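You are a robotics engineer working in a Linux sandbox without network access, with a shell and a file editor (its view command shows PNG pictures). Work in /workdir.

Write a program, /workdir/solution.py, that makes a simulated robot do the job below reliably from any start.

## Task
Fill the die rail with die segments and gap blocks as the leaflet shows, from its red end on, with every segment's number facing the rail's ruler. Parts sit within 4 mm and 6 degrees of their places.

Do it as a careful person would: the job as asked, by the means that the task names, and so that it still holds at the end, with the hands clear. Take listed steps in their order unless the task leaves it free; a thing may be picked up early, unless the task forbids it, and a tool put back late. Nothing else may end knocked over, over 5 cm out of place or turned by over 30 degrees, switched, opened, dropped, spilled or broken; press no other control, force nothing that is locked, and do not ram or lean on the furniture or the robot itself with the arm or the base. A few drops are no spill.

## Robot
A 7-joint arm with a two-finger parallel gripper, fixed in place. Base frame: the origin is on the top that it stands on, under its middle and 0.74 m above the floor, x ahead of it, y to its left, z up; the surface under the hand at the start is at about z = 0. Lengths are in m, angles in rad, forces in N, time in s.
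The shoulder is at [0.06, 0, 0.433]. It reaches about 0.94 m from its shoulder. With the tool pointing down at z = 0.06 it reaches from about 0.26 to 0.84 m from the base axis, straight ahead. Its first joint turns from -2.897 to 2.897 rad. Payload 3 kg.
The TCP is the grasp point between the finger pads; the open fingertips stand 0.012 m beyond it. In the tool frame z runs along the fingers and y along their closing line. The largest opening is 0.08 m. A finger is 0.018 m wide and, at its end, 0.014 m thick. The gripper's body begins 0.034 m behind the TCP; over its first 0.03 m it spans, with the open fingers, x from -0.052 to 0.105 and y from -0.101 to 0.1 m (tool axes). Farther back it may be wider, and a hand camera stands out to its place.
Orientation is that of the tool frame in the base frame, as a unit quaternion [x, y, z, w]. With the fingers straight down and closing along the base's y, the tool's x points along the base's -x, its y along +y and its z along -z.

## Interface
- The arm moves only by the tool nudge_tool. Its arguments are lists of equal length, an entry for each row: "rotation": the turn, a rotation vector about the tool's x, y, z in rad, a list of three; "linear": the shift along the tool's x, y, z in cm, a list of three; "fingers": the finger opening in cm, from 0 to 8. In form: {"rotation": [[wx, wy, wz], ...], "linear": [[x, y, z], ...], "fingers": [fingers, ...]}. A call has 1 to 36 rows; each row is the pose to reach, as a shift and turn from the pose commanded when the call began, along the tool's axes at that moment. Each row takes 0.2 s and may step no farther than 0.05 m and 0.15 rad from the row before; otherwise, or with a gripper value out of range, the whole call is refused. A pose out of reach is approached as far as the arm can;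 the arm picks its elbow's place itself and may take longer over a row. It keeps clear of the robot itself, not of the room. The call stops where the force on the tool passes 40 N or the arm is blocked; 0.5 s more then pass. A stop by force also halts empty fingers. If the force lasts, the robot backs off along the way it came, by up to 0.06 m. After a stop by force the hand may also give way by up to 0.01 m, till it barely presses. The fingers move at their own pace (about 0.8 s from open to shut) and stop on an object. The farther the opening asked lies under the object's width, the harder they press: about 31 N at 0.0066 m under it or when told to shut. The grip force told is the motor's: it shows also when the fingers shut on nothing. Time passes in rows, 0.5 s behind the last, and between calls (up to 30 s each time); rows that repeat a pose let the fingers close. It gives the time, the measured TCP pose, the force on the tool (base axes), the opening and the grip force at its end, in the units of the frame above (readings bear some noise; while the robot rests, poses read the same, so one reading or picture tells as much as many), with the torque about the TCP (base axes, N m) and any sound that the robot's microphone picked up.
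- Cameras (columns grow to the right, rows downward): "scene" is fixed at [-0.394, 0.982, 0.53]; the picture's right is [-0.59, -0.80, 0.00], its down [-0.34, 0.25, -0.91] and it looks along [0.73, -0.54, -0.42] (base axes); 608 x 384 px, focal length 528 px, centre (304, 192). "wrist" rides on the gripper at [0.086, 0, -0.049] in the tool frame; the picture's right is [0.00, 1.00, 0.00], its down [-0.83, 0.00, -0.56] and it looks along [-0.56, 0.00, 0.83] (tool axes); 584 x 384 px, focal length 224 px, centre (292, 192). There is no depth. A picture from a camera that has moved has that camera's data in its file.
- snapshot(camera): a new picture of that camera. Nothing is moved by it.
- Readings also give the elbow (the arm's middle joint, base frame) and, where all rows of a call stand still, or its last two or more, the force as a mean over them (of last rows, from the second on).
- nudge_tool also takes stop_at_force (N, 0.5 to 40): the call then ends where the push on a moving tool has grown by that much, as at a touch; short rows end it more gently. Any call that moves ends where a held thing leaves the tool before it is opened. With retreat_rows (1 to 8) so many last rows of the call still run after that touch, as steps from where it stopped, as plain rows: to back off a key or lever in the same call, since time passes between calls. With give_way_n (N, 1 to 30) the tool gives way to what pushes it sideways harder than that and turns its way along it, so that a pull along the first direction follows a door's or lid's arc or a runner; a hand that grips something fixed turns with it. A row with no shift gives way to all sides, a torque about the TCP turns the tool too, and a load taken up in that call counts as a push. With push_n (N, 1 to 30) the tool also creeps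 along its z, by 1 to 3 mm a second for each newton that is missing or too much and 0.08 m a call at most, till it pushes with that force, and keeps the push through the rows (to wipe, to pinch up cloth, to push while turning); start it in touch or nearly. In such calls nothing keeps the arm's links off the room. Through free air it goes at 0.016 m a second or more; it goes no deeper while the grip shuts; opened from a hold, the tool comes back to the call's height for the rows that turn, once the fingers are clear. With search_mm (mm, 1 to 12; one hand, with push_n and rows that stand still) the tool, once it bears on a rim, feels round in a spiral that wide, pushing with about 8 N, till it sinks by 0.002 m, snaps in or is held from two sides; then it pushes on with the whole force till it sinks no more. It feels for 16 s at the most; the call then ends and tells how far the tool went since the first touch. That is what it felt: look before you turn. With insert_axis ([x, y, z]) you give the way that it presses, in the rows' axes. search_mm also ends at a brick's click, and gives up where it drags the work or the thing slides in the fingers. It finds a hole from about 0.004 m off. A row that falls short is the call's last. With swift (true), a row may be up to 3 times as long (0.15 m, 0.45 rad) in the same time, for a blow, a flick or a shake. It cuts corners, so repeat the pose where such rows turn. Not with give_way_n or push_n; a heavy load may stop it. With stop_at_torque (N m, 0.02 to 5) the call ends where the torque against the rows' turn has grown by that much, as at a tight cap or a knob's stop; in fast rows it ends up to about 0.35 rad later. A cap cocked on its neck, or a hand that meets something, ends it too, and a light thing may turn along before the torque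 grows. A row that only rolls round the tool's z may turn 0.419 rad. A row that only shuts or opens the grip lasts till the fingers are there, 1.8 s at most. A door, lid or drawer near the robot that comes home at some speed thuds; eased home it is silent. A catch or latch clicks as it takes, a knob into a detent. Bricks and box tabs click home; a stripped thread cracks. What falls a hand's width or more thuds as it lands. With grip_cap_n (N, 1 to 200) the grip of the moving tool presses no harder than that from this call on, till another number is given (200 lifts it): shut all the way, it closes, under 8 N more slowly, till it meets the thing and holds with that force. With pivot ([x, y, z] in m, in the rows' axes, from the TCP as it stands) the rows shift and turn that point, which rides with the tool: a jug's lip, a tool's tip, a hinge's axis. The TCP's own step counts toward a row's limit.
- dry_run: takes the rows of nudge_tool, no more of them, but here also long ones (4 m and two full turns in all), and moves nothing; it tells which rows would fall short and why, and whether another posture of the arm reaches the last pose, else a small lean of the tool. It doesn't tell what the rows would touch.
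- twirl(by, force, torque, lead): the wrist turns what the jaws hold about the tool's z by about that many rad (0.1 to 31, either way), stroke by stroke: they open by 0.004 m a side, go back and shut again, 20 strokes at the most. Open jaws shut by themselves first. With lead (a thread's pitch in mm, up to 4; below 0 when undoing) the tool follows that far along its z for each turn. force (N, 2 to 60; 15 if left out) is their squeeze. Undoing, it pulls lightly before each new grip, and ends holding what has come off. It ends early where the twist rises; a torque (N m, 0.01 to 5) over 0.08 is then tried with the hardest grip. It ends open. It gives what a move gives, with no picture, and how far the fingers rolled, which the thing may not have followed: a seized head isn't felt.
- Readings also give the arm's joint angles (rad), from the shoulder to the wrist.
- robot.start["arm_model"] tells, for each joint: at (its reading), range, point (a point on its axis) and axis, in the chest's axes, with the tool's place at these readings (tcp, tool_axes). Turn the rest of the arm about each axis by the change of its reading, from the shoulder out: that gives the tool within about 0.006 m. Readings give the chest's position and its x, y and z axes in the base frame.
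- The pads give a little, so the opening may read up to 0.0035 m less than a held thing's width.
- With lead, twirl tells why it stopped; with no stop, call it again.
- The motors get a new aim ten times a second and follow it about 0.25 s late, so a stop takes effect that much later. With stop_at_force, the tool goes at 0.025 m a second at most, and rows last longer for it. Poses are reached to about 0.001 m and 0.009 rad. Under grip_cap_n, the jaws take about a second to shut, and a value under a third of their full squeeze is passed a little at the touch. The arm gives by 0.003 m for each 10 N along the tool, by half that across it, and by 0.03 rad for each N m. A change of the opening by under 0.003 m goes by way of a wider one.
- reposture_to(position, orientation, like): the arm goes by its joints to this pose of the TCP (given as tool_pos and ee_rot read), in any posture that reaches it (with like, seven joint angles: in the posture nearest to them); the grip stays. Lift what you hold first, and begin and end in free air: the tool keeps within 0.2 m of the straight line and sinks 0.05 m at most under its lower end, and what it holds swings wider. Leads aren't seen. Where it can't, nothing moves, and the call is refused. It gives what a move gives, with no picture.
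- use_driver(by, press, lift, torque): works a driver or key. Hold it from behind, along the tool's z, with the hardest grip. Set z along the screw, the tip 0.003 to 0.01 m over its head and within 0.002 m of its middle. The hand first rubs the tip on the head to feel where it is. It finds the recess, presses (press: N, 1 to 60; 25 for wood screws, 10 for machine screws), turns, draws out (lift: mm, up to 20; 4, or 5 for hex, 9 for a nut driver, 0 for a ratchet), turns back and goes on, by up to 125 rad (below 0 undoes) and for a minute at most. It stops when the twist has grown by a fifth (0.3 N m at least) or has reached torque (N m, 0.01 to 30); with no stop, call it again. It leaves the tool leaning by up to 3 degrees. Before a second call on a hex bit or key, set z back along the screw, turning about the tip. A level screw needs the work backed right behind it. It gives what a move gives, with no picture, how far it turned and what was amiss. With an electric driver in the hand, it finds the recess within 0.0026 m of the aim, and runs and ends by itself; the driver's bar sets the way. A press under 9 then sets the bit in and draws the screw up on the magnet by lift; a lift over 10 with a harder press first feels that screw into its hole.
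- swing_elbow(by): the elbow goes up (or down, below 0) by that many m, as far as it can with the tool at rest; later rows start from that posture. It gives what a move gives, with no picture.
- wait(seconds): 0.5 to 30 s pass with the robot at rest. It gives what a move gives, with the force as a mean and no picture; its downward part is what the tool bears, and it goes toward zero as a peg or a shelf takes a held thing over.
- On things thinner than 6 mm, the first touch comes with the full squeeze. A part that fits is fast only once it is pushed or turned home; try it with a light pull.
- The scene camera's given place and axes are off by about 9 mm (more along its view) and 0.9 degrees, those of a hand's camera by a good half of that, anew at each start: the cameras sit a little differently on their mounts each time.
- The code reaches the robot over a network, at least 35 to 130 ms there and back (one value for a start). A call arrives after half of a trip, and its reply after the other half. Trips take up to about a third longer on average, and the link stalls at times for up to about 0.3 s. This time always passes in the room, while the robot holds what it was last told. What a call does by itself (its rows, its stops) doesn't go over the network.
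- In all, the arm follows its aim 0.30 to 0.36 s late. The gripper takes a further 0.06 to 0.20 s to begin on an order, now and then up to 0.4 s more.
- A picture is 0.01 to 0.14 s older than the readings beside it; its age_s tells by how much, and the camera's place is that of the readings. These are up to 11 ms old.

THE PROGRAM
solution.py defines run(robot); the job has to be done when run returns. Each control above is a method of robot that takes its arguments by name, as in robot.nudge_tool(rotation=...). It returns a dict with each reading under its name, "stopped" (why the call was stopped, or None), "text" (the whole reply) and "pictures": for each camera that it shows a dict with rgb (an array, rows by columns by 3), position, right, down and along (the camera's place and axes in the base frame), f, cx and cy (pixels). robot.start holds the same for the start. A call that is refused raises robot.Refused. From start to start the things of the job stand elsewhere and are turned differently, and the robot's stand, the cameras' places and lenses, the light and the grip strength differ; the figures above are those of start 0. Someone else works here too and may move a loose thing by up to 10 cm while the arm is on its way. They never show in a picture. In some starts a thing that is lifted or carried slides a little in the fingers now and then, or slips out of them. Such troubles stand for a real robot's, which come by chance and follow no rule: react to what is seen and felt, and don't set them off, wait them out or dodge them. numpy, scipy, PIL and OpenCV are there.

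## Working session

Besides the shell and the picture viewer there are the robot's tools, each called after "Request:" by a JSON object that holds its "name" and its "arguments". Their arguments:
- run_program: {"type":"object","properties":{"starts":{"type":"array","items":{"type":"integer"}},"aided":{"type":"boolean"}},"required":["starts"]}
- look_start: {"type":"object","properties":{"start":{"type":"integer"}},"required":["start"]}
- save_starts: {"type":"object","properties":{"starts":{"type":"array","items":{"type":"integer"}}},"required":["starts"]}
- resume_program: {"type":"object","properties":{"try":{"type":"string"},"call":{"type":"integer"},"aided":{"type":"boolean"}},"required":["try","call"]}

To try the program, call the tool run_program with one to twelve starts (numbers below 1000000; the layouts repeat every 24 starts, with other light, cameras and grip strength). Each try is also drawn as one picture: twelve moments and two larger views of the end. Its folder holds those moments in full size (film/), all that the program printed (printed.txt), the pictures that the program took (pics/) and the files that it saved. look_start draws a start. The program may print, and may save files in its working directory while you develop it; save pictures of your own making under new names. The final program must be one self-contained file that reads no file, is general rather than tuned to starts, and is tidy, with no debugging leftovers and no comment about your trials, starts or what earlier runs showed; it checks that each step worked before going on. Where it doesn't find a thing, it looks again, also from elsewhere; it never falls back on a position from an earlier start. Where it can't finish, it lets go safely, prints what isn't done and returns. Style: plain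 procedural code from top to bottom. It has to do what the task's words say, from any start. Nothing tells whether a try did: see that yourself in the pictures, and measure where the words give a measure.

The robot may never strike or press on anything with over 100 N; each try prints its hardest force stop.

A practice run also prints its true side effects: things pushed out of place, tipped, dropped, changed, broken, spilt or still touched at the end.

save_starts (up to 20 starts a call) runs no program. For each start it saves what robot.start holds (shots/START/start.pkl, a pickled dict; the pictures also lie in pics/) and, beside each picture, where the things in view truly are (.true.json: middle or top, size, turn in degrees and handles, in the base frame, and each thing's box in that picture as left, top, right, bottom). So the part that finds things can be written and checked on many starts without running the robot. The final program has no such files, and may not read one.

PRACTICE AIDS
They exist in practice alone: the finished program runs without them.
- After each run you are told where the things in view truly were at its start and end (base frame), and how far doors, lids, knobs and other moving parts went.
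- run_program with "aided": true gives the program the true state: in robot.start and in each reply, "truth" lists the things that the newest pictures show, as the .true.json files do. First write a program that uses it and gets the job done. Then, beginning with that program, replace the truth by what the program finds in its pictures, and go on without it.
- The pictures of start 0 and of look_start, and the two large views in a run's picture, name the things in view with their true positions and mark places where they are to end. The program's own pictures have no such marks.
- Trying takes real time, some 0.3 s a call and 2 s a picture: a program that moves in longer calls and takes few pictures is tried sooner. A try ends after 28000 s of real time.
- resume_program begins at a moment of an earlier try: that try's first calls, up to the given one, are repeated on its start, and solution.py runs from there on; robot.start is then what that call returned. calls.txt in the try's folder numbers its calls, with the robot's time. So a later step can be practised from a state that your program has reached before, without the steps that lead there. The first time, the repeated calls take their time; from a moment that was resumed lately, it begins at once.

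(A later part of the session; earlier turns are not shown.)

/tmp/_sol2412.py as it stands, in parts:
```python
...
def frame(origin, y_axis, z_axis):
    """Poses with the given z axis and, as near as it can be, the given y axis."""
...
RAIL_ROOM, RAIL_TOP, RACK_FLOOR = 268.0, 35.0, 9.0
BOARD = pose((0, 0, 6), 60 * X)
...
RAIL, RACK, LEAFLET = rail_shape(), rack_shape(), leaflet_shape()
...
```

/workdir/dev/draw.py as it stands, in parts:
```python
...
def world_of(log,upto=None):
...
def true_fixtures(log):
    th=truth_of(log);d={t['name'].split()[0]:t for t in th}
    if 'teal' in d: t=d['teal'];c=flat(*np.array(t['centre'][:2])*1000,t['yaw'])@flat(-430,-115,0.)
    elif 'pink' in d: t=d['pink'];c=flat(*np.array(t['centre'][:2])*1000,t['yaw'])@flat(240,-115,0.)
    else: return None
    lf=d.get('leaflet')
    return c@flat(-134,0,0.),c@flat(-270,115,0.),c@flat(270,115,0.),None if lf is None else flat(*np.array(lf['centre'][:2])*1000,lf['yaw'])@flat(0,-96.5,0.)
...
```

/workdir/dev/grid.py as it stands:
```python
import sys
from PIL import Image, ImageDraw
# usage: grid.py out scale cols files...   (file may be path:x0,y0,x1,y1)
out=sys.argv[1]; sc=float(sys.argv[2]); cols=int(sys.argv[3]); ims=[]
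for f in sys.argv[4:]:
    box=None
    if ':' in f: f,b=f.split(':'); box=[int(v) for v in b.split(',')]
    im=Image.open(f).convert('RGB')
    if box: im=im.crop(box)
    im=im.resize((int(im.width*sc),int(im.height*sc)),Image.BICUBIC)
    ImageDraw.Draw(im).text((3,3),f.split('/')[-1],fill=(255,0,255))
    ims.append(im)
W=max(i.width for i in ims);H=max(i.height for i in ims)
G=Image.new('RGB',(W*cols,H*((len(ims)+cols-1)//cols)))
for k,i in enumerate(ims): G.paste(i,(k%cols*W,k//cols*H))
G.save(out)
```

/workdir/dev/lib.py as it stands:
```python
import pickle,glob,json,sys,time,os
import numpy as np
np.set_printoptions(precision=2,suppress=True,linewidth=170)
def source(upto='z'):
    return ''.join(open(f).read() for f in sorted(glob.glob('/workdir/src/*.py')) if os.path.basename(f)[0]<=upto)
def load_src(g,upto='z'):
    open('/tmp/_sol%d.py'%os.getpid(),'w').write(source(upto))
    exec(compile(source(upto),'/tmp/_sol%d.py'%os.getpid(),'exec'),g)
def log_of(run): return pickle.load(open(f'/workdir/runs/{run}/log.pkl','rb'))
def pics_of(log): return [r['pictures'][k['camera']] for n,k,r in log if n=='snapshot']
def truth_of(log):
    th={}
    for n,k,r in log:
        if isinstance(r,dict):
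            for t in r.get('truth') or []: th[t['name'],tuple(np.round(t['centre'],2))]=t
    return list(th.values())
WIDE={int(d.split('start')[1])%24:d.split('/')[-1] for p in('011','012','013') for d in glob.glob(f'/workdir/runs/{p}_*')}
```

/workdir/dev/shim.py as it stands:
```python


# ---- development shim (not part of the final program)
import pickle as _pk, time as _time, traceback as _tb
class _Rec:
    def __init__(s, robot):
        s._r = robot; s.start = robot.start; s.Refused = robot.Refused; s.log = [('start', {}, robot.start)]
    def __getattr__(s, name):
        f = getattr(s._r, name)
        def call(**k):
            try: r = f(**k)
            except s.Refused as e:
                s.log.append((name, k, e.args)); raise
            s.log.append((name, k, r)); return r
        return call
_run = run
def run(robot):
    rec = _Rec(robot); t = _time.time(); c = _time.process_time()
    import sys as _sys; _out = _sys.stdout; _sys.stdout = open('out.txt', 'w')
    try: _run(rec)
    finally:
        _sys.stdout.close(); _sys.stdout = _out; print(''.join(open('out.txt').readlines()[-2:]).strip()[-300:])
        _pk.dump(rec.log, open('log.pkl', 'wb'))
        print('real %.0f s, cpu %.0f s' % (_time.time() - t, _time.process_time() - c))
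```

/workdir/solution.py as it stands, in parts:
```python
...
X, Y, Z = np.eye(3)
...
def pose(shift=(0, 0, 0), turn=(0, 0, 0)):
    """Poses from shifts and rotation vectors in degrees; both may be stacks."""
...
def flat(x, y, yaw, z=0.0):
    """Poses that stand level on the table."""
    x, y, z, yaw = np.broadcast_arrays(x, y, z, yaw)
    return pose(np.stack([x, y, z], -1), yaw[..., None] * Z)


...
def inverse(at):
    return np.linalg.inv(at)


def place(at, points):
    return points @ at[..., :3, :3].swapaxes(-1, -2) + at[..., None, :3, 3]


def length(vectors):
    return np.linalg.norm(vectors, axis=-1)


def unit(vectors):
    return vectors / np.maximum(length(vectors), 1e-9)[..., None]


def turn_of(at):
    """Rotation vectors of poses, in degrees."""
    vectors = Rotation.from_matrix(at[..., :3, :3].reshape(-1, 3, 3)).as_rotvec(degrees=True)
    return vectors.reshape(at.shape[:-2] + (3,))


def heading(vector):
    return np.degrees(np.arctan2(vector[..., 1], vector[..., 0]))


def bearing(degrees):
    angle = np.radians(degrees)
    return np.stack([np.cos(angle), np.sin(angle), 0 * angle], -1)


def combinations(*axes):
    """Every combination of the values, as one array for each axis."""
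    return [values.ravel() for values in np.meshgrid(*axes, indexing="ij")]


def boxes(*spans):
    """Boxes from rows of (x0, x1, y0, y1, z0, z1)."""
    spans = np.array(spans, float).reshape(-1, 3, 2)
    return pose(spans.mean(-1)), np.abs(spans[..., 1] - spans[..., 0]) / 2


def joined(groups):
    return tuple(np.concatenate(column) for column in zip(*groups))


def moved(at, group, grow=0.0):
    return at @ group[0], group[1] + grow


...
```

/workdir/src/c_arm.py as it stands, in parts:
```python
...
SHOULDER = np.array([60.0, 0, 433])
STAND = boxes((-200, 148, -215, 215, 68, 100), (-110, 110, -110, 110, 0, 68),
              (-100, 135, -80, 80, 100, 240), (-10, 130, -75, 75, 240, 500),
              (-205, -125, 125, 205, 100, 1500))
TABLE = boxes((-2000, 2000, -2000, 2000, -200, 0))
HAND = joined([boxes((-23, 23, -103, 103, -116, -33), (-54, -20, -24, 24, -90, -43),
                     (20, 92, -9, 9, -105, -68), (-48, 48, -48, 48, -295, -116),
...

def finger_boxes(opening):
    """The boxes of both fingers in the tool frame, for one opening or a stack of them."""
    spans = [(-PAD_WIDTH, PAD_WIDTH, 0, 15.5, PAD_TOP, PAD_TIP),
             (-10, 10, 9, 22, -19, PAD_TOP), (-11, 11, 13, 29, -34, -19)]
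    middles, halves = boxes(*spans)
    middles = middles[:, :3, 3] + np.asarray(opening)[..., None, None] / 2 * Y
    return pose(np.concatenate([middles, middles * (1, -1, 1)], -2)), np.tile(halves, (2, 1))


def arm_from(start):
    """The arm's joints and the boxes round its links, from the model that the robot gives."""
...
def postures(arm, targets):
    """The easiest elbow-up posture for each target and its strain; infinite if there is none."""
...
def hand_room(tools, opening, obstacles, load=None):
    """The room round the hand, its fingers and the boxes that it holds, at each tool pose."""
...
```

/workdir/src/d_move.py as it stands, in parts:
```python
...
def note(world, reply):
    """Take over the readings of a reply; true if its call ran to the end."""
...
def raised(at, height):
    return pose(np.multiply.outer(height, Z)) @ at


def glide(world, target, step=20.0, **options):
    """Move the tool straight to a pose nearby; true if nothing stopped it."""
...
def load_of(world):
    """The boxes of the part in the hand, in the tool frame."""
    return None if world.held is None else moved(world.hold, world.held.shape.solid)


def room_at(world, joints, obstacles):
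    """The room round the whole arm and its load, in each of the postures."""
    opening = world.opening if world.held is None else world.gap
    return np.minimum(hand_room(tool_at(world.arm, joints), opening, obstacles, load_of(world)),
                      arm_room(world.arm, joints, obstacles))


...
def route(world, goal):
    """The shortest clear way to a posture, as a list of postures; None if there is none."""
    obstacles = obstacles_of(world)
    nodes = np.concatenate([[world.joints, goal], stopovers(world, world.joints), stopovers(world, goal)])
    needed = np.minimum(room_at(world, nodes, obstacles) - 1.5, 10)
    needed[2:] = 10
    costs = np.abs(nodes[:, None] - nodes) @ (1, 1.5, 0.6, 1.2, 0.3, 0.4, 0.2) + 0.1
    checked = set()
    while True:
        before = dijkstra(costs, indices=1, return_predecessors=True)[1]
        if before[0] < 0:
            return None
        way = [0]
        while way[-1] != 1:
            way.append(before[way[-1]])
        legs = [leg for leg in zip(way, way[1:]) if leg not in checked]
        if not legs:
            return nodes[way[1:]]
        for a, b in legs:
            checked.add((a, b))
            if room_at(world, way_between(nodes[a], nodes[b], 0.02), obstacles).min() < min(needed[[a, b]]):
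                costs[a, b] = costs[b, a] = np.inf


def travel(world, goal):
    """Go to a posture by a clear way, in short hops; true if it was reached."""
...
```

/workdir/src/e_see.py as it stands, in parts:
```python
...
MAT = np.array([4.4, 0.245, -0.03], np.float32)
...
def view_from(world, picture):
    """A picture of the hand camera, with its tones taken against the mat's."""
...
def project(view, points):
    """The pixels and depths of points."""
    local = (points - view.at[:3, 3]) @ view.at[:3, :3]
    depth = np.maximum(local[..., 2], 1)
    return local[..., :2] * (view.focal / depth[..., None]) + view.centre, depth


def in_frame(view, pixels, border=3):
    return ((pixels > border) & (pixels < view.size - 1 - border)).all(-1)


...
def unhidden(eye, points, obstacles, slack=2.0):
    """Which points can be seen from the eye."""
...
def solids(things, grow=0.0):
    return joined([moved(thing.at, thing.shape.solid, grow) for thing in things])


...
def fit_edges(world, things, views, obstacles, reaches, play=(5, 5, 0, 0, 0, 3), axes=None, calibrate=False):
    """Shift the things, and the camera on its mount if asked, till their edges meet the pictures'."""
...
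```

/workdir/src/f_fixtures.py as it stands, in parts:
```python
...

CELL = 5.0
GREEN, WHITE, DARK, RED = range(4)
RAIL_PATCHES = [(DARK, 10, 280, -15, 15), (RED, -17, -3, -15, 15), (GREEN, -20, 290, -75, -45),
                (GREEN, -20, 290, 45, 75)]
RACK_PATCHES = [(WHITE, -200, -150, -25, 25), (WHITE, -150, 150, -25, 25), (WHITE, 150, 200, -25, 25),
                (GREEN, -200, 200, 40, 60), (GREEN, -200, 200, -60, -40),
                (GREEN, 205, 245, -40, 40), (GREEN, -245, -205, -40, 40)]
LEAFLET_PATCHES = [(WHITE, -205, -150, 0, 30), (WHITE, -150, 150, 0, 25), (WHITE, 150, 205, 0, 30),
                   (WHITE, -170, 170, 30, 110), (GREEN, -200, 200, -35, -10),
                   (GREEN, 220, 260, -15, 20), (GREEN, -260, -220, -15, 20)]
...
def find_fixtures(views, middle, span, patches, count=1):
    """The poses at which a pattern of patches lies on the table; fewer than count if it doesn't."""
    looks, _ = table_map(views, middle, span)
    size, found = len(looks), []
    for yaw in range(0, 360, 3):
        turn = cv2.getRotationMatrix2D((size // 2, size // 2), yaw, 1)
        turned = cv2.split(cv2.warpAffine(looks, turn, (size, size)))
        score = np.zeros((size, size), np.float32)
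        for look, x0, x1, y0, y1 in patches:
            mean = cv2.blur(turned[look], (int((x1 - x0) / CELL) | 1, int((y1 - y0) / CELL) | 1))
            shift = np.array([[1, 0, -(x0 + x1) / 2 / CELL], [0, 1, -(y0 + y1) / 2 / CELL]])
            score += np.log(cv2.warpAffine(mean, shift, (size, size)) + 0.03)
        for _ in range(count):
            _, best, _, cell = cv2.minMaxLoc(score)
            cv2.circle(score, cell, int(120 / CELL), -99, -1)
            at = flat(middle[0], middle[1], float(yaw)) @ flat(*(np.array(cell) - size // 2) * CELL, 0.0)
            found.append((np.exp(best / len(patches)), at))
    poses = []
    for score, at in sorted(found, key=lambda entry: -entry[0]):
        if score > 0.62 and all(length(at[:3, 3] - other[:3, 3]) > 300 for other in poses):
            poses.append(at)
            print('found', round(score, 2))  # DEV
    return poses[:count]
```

View /workdir/dev/a.png

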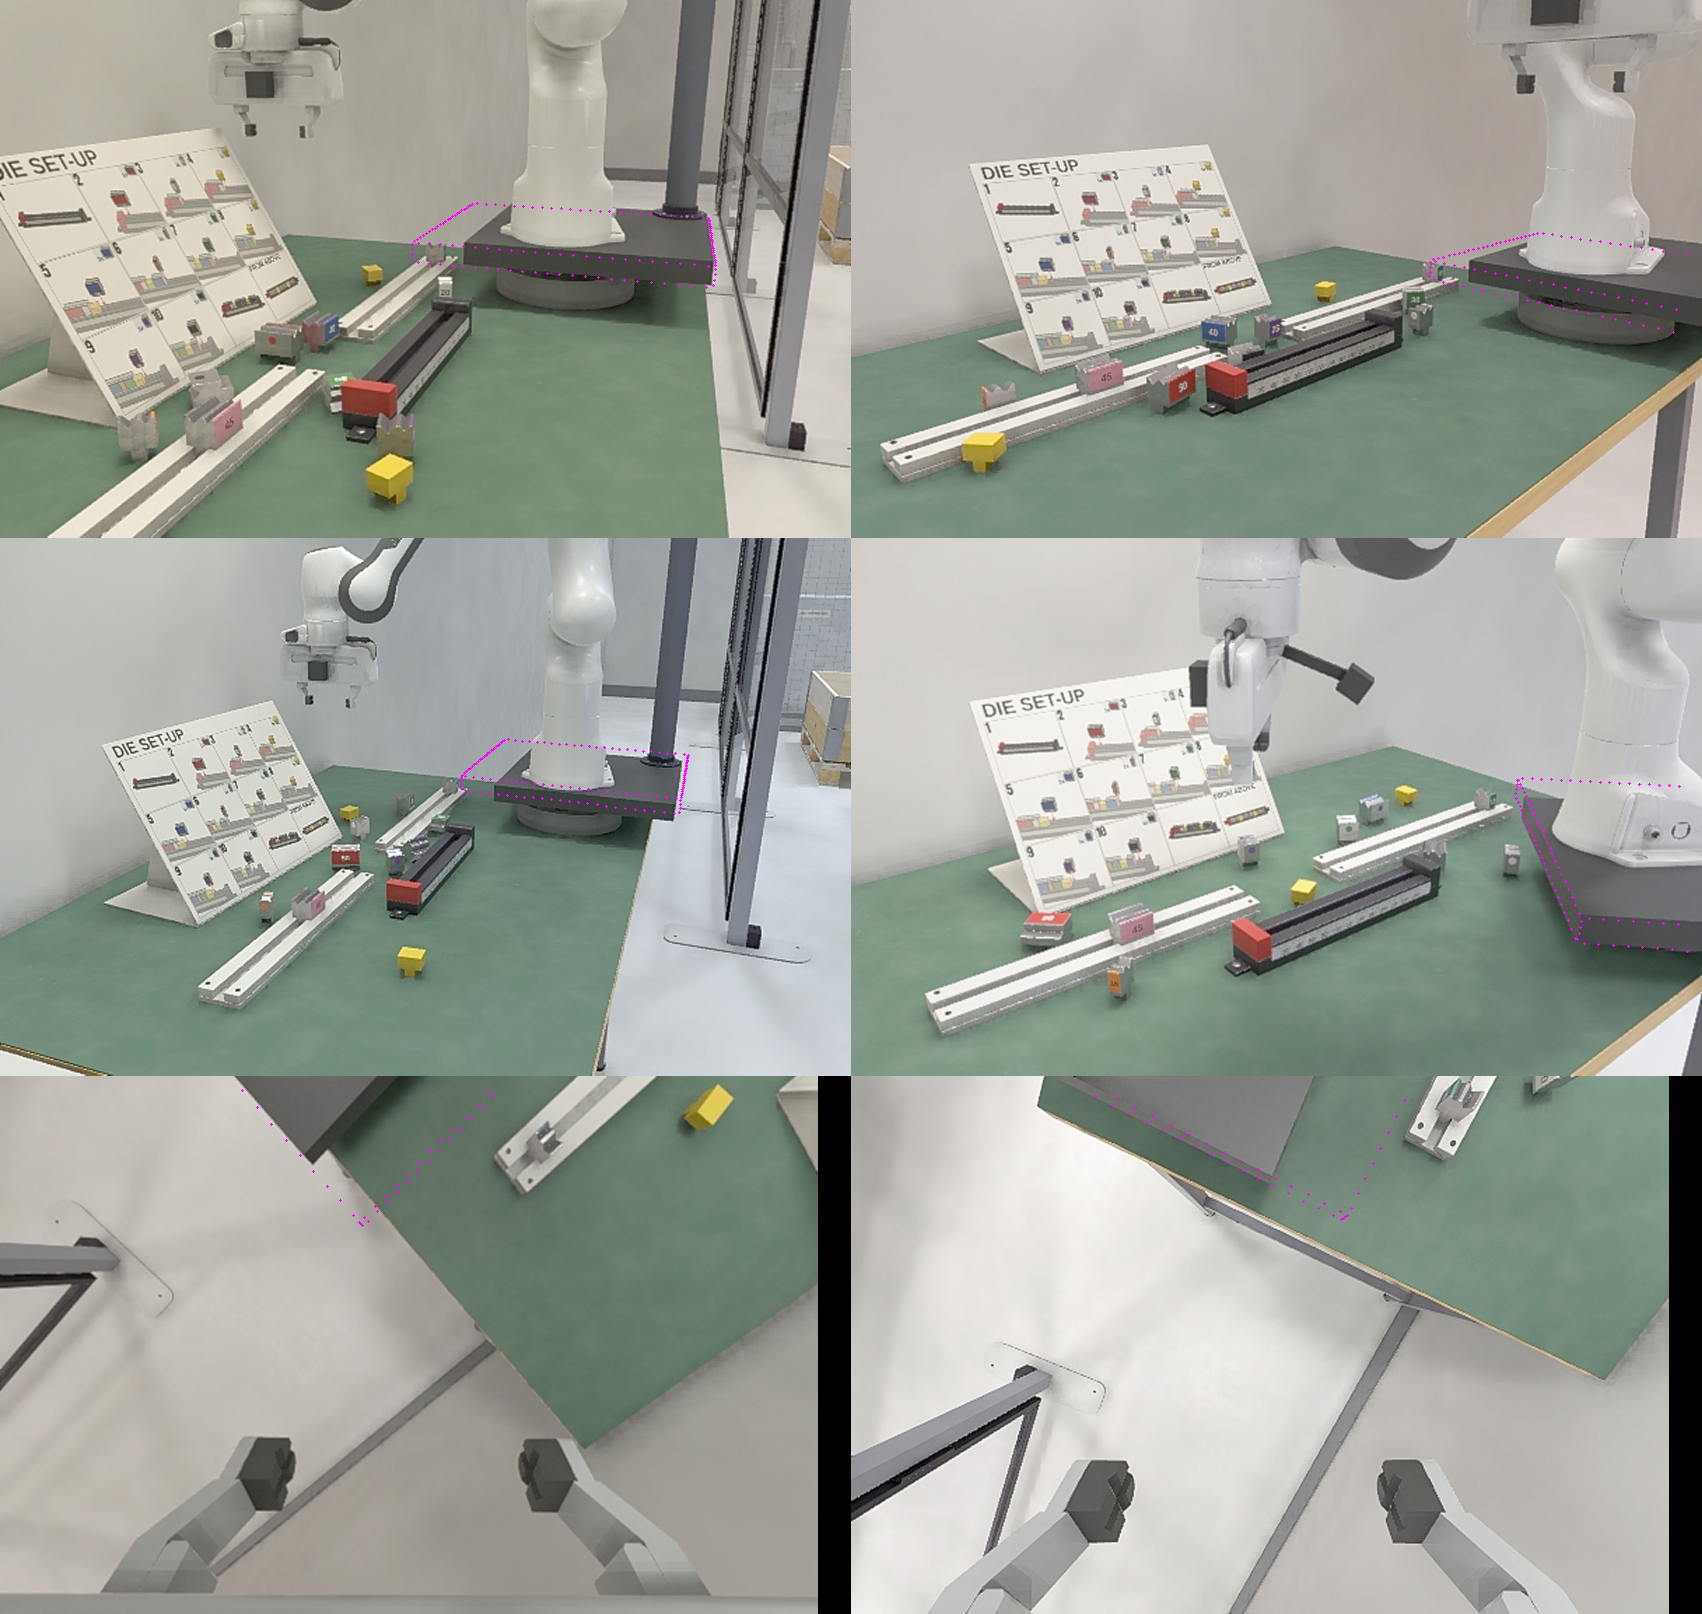

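```bash
cd /workdir; cat > dev/t_plate2.py <<'EOF'
from lib import *
load_src(globals());exec(open('dev/draw.py').read())
def back(at,f,c,px,z):
    r=at[:3,:3]@np.r_[(np.array(px)-c)/f,1];return at[:3,3]+r*(z-at[2,3])/r[2]
for L,px,z in ((18,(422/1.4,99/1.4),100),(2,(312/1.4,81/1.4),100),(18,(178/1.4,300/1.4),-740),(2,(95/1.4,178/1.4),-740)):
    v=world_of(log_of(WIDE[L])).views[-1];print(L,back(v.at,v.focal,v.centre,px,z))
for L,px,z in ((1,(466/1.4,243/1.4),100),(1,(712/1.4,256/1.4),100),(21,(496/1.4,(788-538)/1.4),100),(2,((1470-851)/1.4,258/1.4),100),(1,(785/1.4,445/1.4),-740),(21,(740/1.4,(942-538)/1.4),-740),(1,(730/1.4,330/1.4),-740)):
    log=log_of(WIDE[L]);p=log[0][2]['pictures']['scene'];print(L,'scene',back(frame(p['position']*1000,p['down'],p['along']),p['f'],np.array([p['cx'],p['cy']]),px,z),true_fixtures(log)[0][:3,3])
EOF
python dev/t_plate2.py; python dev/grid.py dev/a.png 0.62 5 $(for s in 0 3 4 6 7 8 9 11 13 14 15 16 18 19 20 22 23 10 12 17; do echo shots/$s/pics/000_scene.png; done)
```

```text
18 [-198.51 -132.2   100.  ]
2 [-192.29 -143.55  100.  ]
18 [-1044.65   497.64  -740.  ]
2 [-999.26  503.04 -740.  ]
1 scene [ 124.63 -137.84  100.  ] [ 534. -115.    0.]
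1 scene [ 88.88 211.8  100.  ] [ 534. -115.    0.]
21 scene [ 203.69 -125.82  100.  ] [ 534. -165.    0.]
2 scene [  85.2 -183.2  100. ] [ 584. -165.    0.]
1 scene [-1065.96   533.01  -740.  ] [ 534. -115.    0.]
21 scene [-988.27  446.74 -740.  ] [ 534. -165.    0.]
1 scene [-2089.78   430.74  -740.  ] [ 534. -115.    0.]
```

View /workdir/dev/a.png

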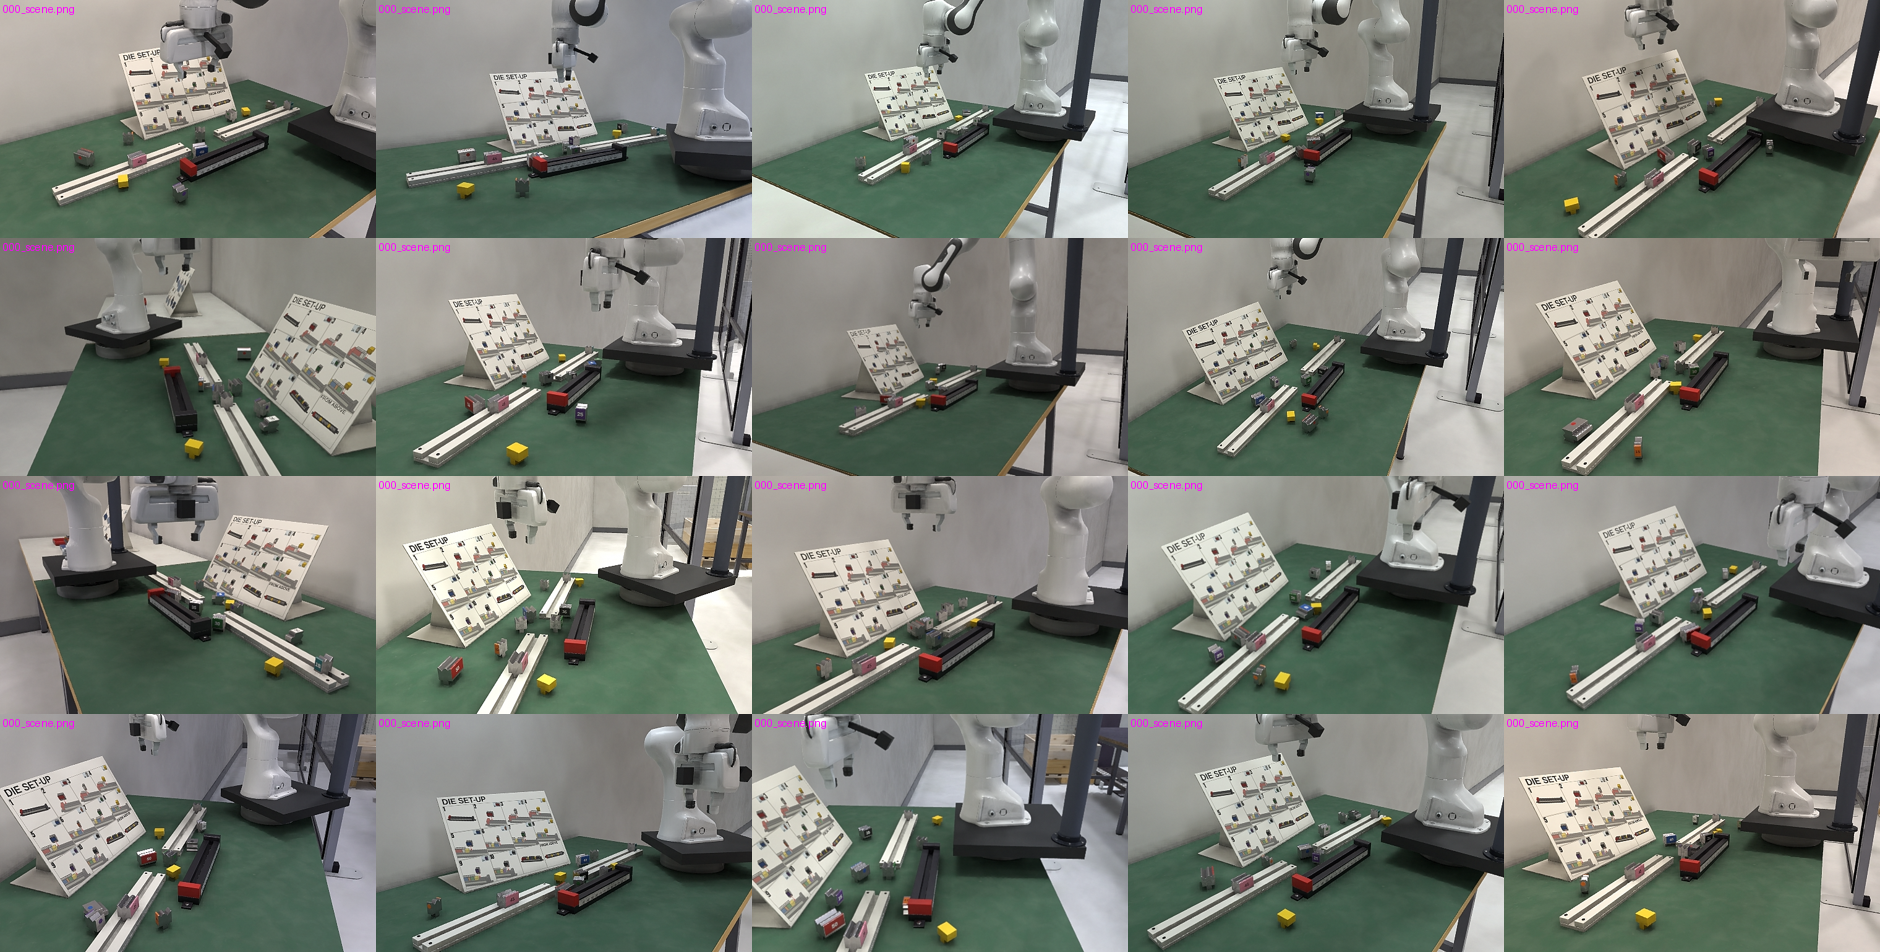

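```bash
cd /workdir; sed -i 's/STAND = boxes((-200, 148, -215, 215, 68, 100)/STAND = boxes((-200, 148, -140, 215, 68, 100)/' src/c_arm.py
sed -i 's/    obstacles = obstacles_of(world)/    obstacles = joined([world.walls, layer(world.floor)])/' src/d_move.py
python - <<'EOF'
s=open('/workdir/src/c_arm.py').read()
s=s.replace("TABLE = boxes((-2000, 2000, -2000, 2000, -200, 0))\n","")
s=s.replace('''def finger_boxes''','''def layer(height):
    """All that lies on the table up to a height, as one box."""
    return boxes((-2000, 2000, -2000, 2000, -200, height))


def finger_boxes''')
open('/workdir/src/c_arm.py','w').write(s)
s=open('/workdir/src/f_fixtures.py').read()
s=s.replace("score > 0.62","score > 0.78").replace("            print('found', round(score, 2))  # DEV\n","")
open('/workdir/src/f_fixtures.py','w').write(s)
s=open('/workdir/src/e_see.py').read()
s+='''

def take_picture(world):
    view = view_from(world, world.robot.snapshot(camera="wrist")["pictures"]["wrist"])
    world.views.append(view)
    return view


def scenery(world):
    """The boxes of all that is fixed."""
    return joined([STAND] + [solids([thing]) for thing in world.fixtures])


def views_of(world, point, within, since=0):
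    """The pictures, from a given one on, that show a point from near by."""
    obstacles = scenery(world)
    return [view for view in world.views[since:]
            if length(view.at[:3, 3] - point) < within and in_frame(view, project(view, point)[0], 25)
            and unhidden(view.at[:3, 3], point, joined([obstacles, view.fingers]), 40)]


def look_at(world, point, distance, earlier=(), slant=35.0):
    """Take a picture of a point from a side that the earlier pictures lack; true if it was taken."""
    yaw, tilt, roll = combinations(np.arange(0, 360, 30.0), (-15.0, 10, 28), (-22.0, 0, 22))
    tools = flat(0, 0, yaw) @ pose(turn=np.outer(180 + tilt, Y)) @ pose(turn=np.outer(roll, X))
    back = -tools[:, :3, :3] @ unit(world.camera[:3, 2] - 0.17 * world.camera[:3, 1])
    eyes = point + distance * back
    tools[:, :3, 3] = eyes - tools[:, :3, :3] @ world.camera[:3, 3]
    known = np.array([unit(view.at[:3, 3] - point) for view in earlier] + [-Z])
    fresh = np.degrees(np.arccos(np.clip(back @ known.T, -1, 1))).min(1)
    merit = (np.minimum(fresh, 60) / 30 - np.abs(np.degrees(np.arccos(back[:, 2])) - slant) / 40
             - length(turn_of(inverse(world.tool) @ tools)) / 400 - np.abs(roll) / 150)
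    obstacles = joined([world.walls, layer(world.floor)])
    usable = hand_room(tools, world.opening, obstacles, load_of(world)) > 11
    usable &= unhidden(eyes, np.broadcast_to(point, eyes.shape), scenery(world), 25)
    order = [index for index in np.argsort(-merit) if usable[index]]
    for first in range(0, len(order), 20):
        batch = order[first:first + 20]
        joints, effort = postures(world.arm, tools[batch])
        for best in np.argsort(effort - merit[batch])[:4]:
            if effort[best] < 1.2 and room_at(world, joints[best:best + 1], obstacles)[0] > 11 \\
                    and travel(world, joints[best]):
                take_picture(world)
                return True
    return False


def cover(world, point, distance, count, since=0):
    """See to it that so many pictures show a point from about that near, and give them."""
    for reach in distance * np.array([1, 1, 1, 1.3, 1.7]):
        views = views_of(world, point, 1.3 * reach, since)
        if len(views) >= count:
            break
        look_at(world, point, reach, views)
    return views_of(world, point, 1.3 * reach, since)
'''
open('/workdir/src/e_see.py','w').write(s)
EOF
cat >> src/f_fixtures.py <<'EOF'


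def sweep(world):
    """Look over the table from high up till the rail and the leaflet are found."""
    scene = world.robot.start["pictures"]["scene"]
    eye, along = np.array(scene["position"]) * 1000, np.array(scene["along"])
    middle = eye + along * (100 - eye[2]) / along[2]
    if not glide(world, raised(world.tool, max(370 - world.tool[2, 3], 0)), 30):
        raise RuntimeError("the hand can't rise")
    for offsets, radius in (((20, -20, -60), 460), ((55, 0, -95), 400), ((-40, 0, 40), 560)):
        for outward in bearing(heading(middle - SHOULDER) + np.array(offsets)):
            spot = SHOULDER * (1, 1, 0) + radius * outward + 360 * Z
            joints, effort = postures(world.arm, frame(spot, np.cross(Z, outward), -Z - 0.27 * outward)[None])
            if np.isfinite(effort[0]) and travel(world, joints[0]):
                take_picture(world)
        found = [find_fixtures(world.views, middle, 650, patches) for patches in (RAIL_PATCHES, LEAFLET_PATCHES)]
        if all(found):
            return found[0][0], found[1][0]
    raise RuntimeError("the rail or the leaflet can't be found")


def set_walls(world):
    """Keep the arm off its stand, the leaflet and all that lies behind the leaflet."""
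    back = place(inverse(world.rail.at) @ world.leaflet.at, 193 * Y[None])[0, 1]
    world.walls = joined([STAND, solids([world.leaflet], 5),
                          moved(world.rail.at, boxes((-2000, 2000, back, back + 200, 0, 2000)))])


def fit_fixtures(world, reaches):
    fit_edges(world, world.fixtures, world.views, solids(world.fixtures, -0.6), reaches, calibrate=True)
    set_walls(world)


def survey(world):
    """Find and measure the rail, the leaflet and the racks, and calibrate the camera on them."""
    rail, leaflet = sweep(world)
    world.rail, world.leaflet = SimpleNamespace(shape=RAIL, at=rail), SimpleNamespace(shape=LEAFLET, at=leaflet)
    world.fixtures, world.floor = [world.rail, world.leaflet], PARTS_TOP
    fit_fixtures(world, (10, 10, 8, 8, 6, 6))
    for along, across in product(np.arange(-450, 451, 150), (-30, 170)):
        cover(world, place(world.rail.at, np.array([[RAIL_ROOM / 2 + along, across, 20]]))[0], 310, 2)
    middle = place(world.rail.at, np.array([[RAIL_ROOM / 2, 100, 0]]))[0]
    world.racks = [SimpleNamespace(shape=RACK, at=at) for at in find_fixtures(world.views, middle, 600, RACK_PATCHES, 2)]
    world.fixtures += world.racks
    fit_fixtures(world, (10, 10, 8, 8, 6, 6, 4, 4))
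    for along in (0, RAIL_ROOM):
        cover(world, place(world.rail.at, np.array([[along, 0, RAIL_TOP]]))[0], 170, 2)
    fit_fixtures(world, (4, 4, 3, 3, 2, 2, 1.5, 1.5, 1.5))
EOF
sed -i 's/^CELL = 5.0/CELL = 5.0\nLEAFLET_TOP, PARTS_TOP = 275.0, 66.0/' src/f_fixtures.py
cat > dev/collect.py <<'EOF'

def run(robot):
    w=SimpleNamespace(robot=robot,arm=arm_from(robot.start),held=None,opening=80.,mount=np.eye(4),views=[],mat=MAT,walls=STAND,floor=LEAFLET_TOP,fixtures=[])
    note(w,robot.start)
    w.camera=inverse(w.tool)@view_from(w,robot.start['pictures']['wrist']).given
    survey(w);n=len(w.views)
    print('survey',n,w.mount[:3,3],turn_of(w.mount),[(t.at[:2,3],turn_of(t.at)[2]) for t in w.fixtures])
    th={}
    for nm,k,r in robot.log:
        if isinstance(r,dict):
            for t in r.get('truth') or []: th[t['name'],tuple(np.round(t['centre'],2))]=t
    for t in th.values():
        if t['name']!='leaflet': print(t['name'],len(cover(w,np.array(t['centre'])*1000,190,2)),len(w.views))
    m=len(w.views)
    for x in (-90,90):
        p=place(w.leaflet.at@BOARD,np.array([[x,140,0.]]))[0]
        print('leaf',look_at(w,p,230,[],50.))
    print('');print(n,m,len(w.racks))
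EOF
cat > dev/mk.sh <<'EOF'
#!/bin/bash
cd /workdir; cat src/*.py "$@" > solution.py; python -m py_compile solution.py
EOF
chmod +x dev/mk.sh; dev/mk.sh dev/collect.py dev/shim.py
```

```text
(no output)
```

Request:
{"name": "run_program", "arguments": {"starts": [48,50], "aided": true}}

```text
start 48: the program ran to its end; ended at 196 s after 114 calls; force stops 0; side effects: none; picture: runs/014_start48/film.png
truly, at the start (base frame, m): red die segment middle [0.447, 0.752, 0.021], turned 26.0 degrees; white die segment middle [0.4, -0.013, 0.016], turned 103.0 degrees; gap block middle [0.279, 0.71, 0.015], turned 66.0 degrees; blue die segment middle [0.278, 0.453, 0.021], turned -109.0 degrees; orange die segment middle [0.481, 0.593, 0.021], turned -30.0 degrees; green die segment middle [0.415, 0.197, 0.021], turned -4.0 degrees; gap block middle [0.412, 0.122, 0.015], turned -115.0 degrees; purple die segment middle [0.145, 0.62, 0.021], turned 91.0 degrees; black die segment middle [0.365, 0.385, 0.021], turned 144.0 degrees
truly, at the end (base frame, m): red die segment middle [0.447, 0.752, 0.021], turned 26.0 degrees; white die segment middle [0.4, -0.013, 0.016], turned 103.0 degrees; gap block middle [0.279, 0.71, 0.015], turned 66.0 degrees; blue die segment middle [0.278, 0.453, 0.021], turned -109.0 degrees; orange die segment middle [0.481, 0.593, 0.021], turned -30.0 degrees; green die segment middle [0.415, 0.197, 0.021], turned -4.0 degrees; gap block middle [0.412, 0.122, 0.015], turned -115.0 degrees; purple die segment middle [0.145, 0.62, 0.021], turned 91.0 degrees; black die segment middle [0.365, 0.385, 0.021], turned 144.0 degrees; leaflet middle [0.564, 0.328, 0.133], turned -90.0 degrees; teal die segment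 middle [0.33, -0.03, 0.03], turned -90.0 degrees
22 35 2
real 189 s, cpu 17 s

start 50: the program ran to its end; ended at 151 s after 88 calls; force stops 0; side effects: none; picture: runs/014_start50/film.png
truly, at the start (base frame, m): red die segment middle [0.638, -0.21, 0.021], turned -165.0 degrees; white die segment middle [0.231, -0.155, 0.021], turned -92.0 degrees; gap block middle [0.85, -0.227, 0.015], turned 39.0 degrees; blue die segment middle [0.471, -0.327, 0.021], turned 111.0 degrees; orange die segment middle [0.794, -0.319, 0.021], turned 86.0 degrees; green die segment middle [0.154, -0.224, 0.021], turned 139.0 degrees; gap block middle [0.193, -0.379, 0.015], turned 105.0 degrees; purple die segment middle [0.416, -0.285, 0.021], turned -179.0 degrees; black die segment middle [0.523, -0.21, 0.021], turned 172.0 degrees; pink die segment middle [0.69, -0.28, 0.03], turned -180.0 degrees; leaflet middle [0.491, -0.515, 0.133], turned -179.0 degrees
truly, at the end (base frame, m): red die segment middle [0.638, -0.21, 0.021], turned -165.0 degrees; white die segment middle [0.231, -0.155, 0.021], turned -92.0 degrees; gap block middle [0.85, -0.227, 0.015], turned 39.0 degrees; blue die segment middle [0.471, -0.327, 0.021], turned 111.0 degrees; orange die segment middle [0.794, -0.319, 0.021], turned 86.0 degrees; green die segment middle [0.154, -0.224, 0.021], turned 139.0 degrees; gap block middle [0.193, -0.379, 0.015], turned 105.0 degrees; purple die segment middle [0.416, -0.285, 0.021], turned -179.0 degrees; black die segment middle [0.523, -0.21, 0.021], turned 172.0 degrees; leaflet middle [0.491, -0.515, 0.133], turned -179.0 degrees
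19 29 2
real 151 s, cpu 15 s
```

```bash
cd /workdir; cat runs/014_start48/out.txt; head -1 runs/014_start50/out.txt; python dev/grid.py dev/a.png 0.53 6 $(ls runs/014_start48/pics/*_wrist.png | sed -n 2,38p)
```

```text
survey 22 [ 1.25908697  3.25494776 -3.0187213 ] [ 0.10183658  0.22642265 -0.10380107] [(array([215.18773274, 534.16663037]), np.float64(-89.99332824604292)), (array([467.51454903, 328.45374207]), np.float64(-90.29998690728023)), (array([330.04411493, 670.14761319]), np.float64(-89.9552091362659)), (array([330.01490929, 130.20793402]), np.float64(90.04110098237271))]
red die segment 2 24
white die segment 2 26
gap block 2 27
blue die segment 2 27
orange die segment 2 29
green die segment 2 31
gap block 3 31
purple die segment 2 32
black die segment 2 34
pink die segment 2 35
teal die segment 2 35
leaf True
leaf True

22 35 2
survey 19 [-2.03604067  2.61346868  3.91472223] [0.11666999 0.25937523 0.06111516] [(array([ 584.50389868, -165.43040943]), np.float64(-179.95088280474062)), (array([ 489.74724279, -419.78528341]), np.float64(-179.0717225349843)), (array([ 720.53624514, -280.46196029]), np.float64(0.06886925762448395)), (array([ 180.65384549, -280.75995187]), np.float64(0.009469041824118823))]
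```

View /workdir/dev/a.png

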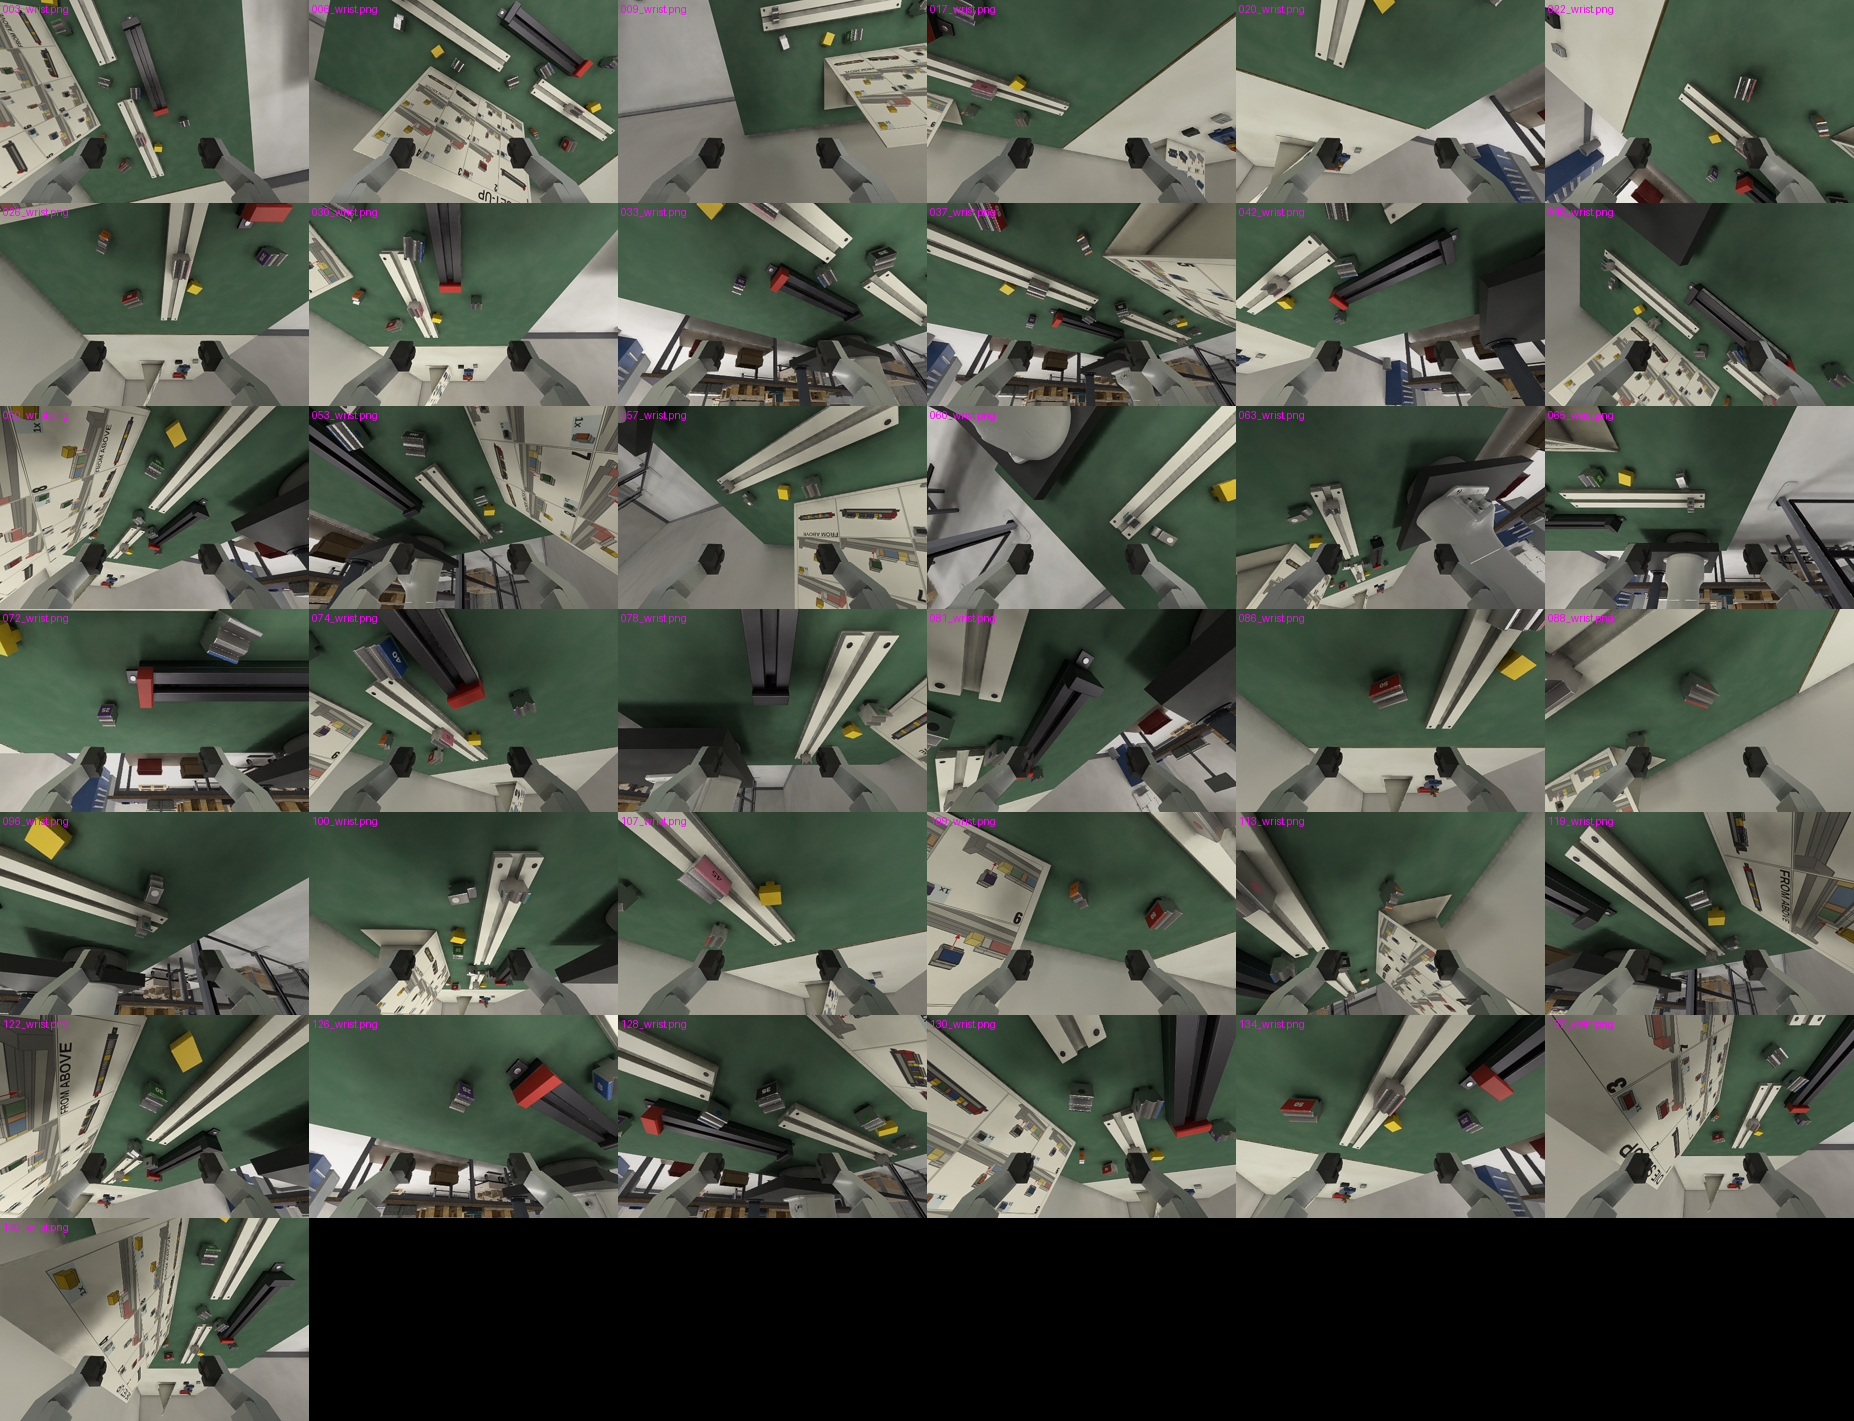

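```bash
cd /workdir; python - <<'EOF'
s=open('/workdir/src/e_see.py').read()
s=s[:s.index('def views_of')]+'''def shows(world, view, points, within):
    """Which of the points a picture shows from above and from near enough."""
    pixels, depth = project(view, points)
    good = (depth < within) & in_frame(view, pixels, 25) & (unit(view.at[:3, 3] - points)[:, 2] > 0.5)
    if good.any():
        good[good] = unhidden(view.at[:3, 3], points[good], joined([scenery(world), view.fingers]), 40)
    return good


def views_of(world, point, within, since=0):
    return [view for view in world.views[since:] if shows(world, view, point[None], within)[0]]


def look_at(world, point, distance, earlier=(), facing=Z, slant=28.0):
    """Take a picture of a point from a side that the earlier pictures lack; true if it was taken."""
    yaw, tilt, roll = combinations(np.arange(0, 360, 30.0), (-18.0, 0, 15, 30), (-20.0, 0, 20))
    tools = flat(0, 0, yaw) @ pose(turn=np.outer(180 + tilt, Y)) @ pose(turn=np.outer(roll, X))
    back = -tools[:, :3, :3] @ unit(world.camera[:3, 2] - 0.12 * world.camera[:3, 1])
    eyes = point + distance * back
    tools[:, :3, 3] = eyes - tools[:, :3, :3] @ world.camera[:3, 3]
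    known = np.array([unit(view.at[:3, 3] - point) for view in earlier] + [-Z])
    fresh = np.degrees(np.arccos(np.clip(back @ known.T, -1, 1))).min(1)
    merit = (np.minimum(fresh, 45) / 25 - np.abs(np.degrees(np.arccos(back @ facing)) - slant) / 30
             - length(turn_of(inverse(world.tool) @ tools)) / 400 - np.abs(roll) / 150)
    obstacles = joined([world.walls, layer(world.floor)])
    usable = hand_room(tools, world.opening, obstacles, load_of(world)) > 11
    usable &= unhidden(eyes, np.broadcast_to(point, eyes.shape), scenery(world), 25)
    order = [index for index in np.argsort(-merit) if usable[index]]
    for first in range(0, len(order), 20):
        batch = order[first:first + 20]
        joints, effort = postures(world.arm, tools[batch])
        for best in np.argsort(effort - merit[batch])[:4]:
            if effort[best] < 1.2 and room_at(world, joints[best:best + 1], obstacles)[0] > 11 \\
                    and travel(world, joints[best]):
                take_picture(world)
                return True
    return False


def cover(world, points, distance, count, since=0):
    """See to it that so many pictures, from a given one on, show each point from about that near."""
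    tries = np.zeros(len(points), int)
    while True:
        reach = distance * 1.3 ** np.maximum(tries - count, 0)
        seen = sum((shows(world, view, points, 1.25 * reach) for view in world.views[since:]), 0 * tries)
        wanting = np.nonzero((seen < count) & (tries < count + 3))[0]
        if not len(wanting):
            return
        first = wanting[0]
        group = wanting[length(points[wanting] - points[first]) < (0.8 * distance if tries[first] < count else 1)]
        tries[first] += 1
        look_at(world, points[group].mean(0), reach[first], views_of(world, points[first], 1.25 * reach[first], since))
'''
open('/workdir/src/e_see.py','w').write(s)
s=open('/workdir/src/f_fixtures.py').read()
s=s.replace('''    for along, across in product(np.arange(-450, 451, 150), (-30, 170)):
        cover(world, place(world.rail.at, np.array([[RAIL_ROOM / 2 + along, across, 20]]))[0], 310, 2)
''','''    bench = np.column_stack(combinations(RAIL_ROOM / 2 + np.arange(-450, 451, 150), (-30, 170), 20))
    cover(world, place(world.rail.at, bench), 330, 2)
''').replace('''    for along in (0, RAIL_ROOM):
        cover(world, place(world.rail.at, np.array([[along, 0, RAIL_TOP]]))[0], 170, 2)
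''','''    cover(world, place(world.rail.at, np.outer((0, 0.5, 1), RAIL_ROOM * X) + RAIL_TOP * Z), 170, 2)
''')
open('/workdir/src/f_fixtures.py','w').write(s)
s=open('/workdir/dev/collect.py').read()
s=s.replace('''    for t in th.values():
        if t['name']!='leaflet': print(t['name'],len(cover(w,np.array(t['centre'])*1000,190,2)),len(w.views))
''','''    P=np.array([t['centre'] for t in th.values() if t['name']!='leaflet'])*1000
    cover(w,P[np.argsort(place(inverse(w.rail.at),P)[:,0])],190,2)
''').replace("look_at(w,p,230,[],50.)","look_at(w,p,250,[],(w.leaflet.at@BOARD)[:3,2],0.)")
open('/workdir/dev/collect.py','w').write(s)
EOF
dev/mk.sh dev/collect.py dev/shim.py
```

```text
(no output)
```

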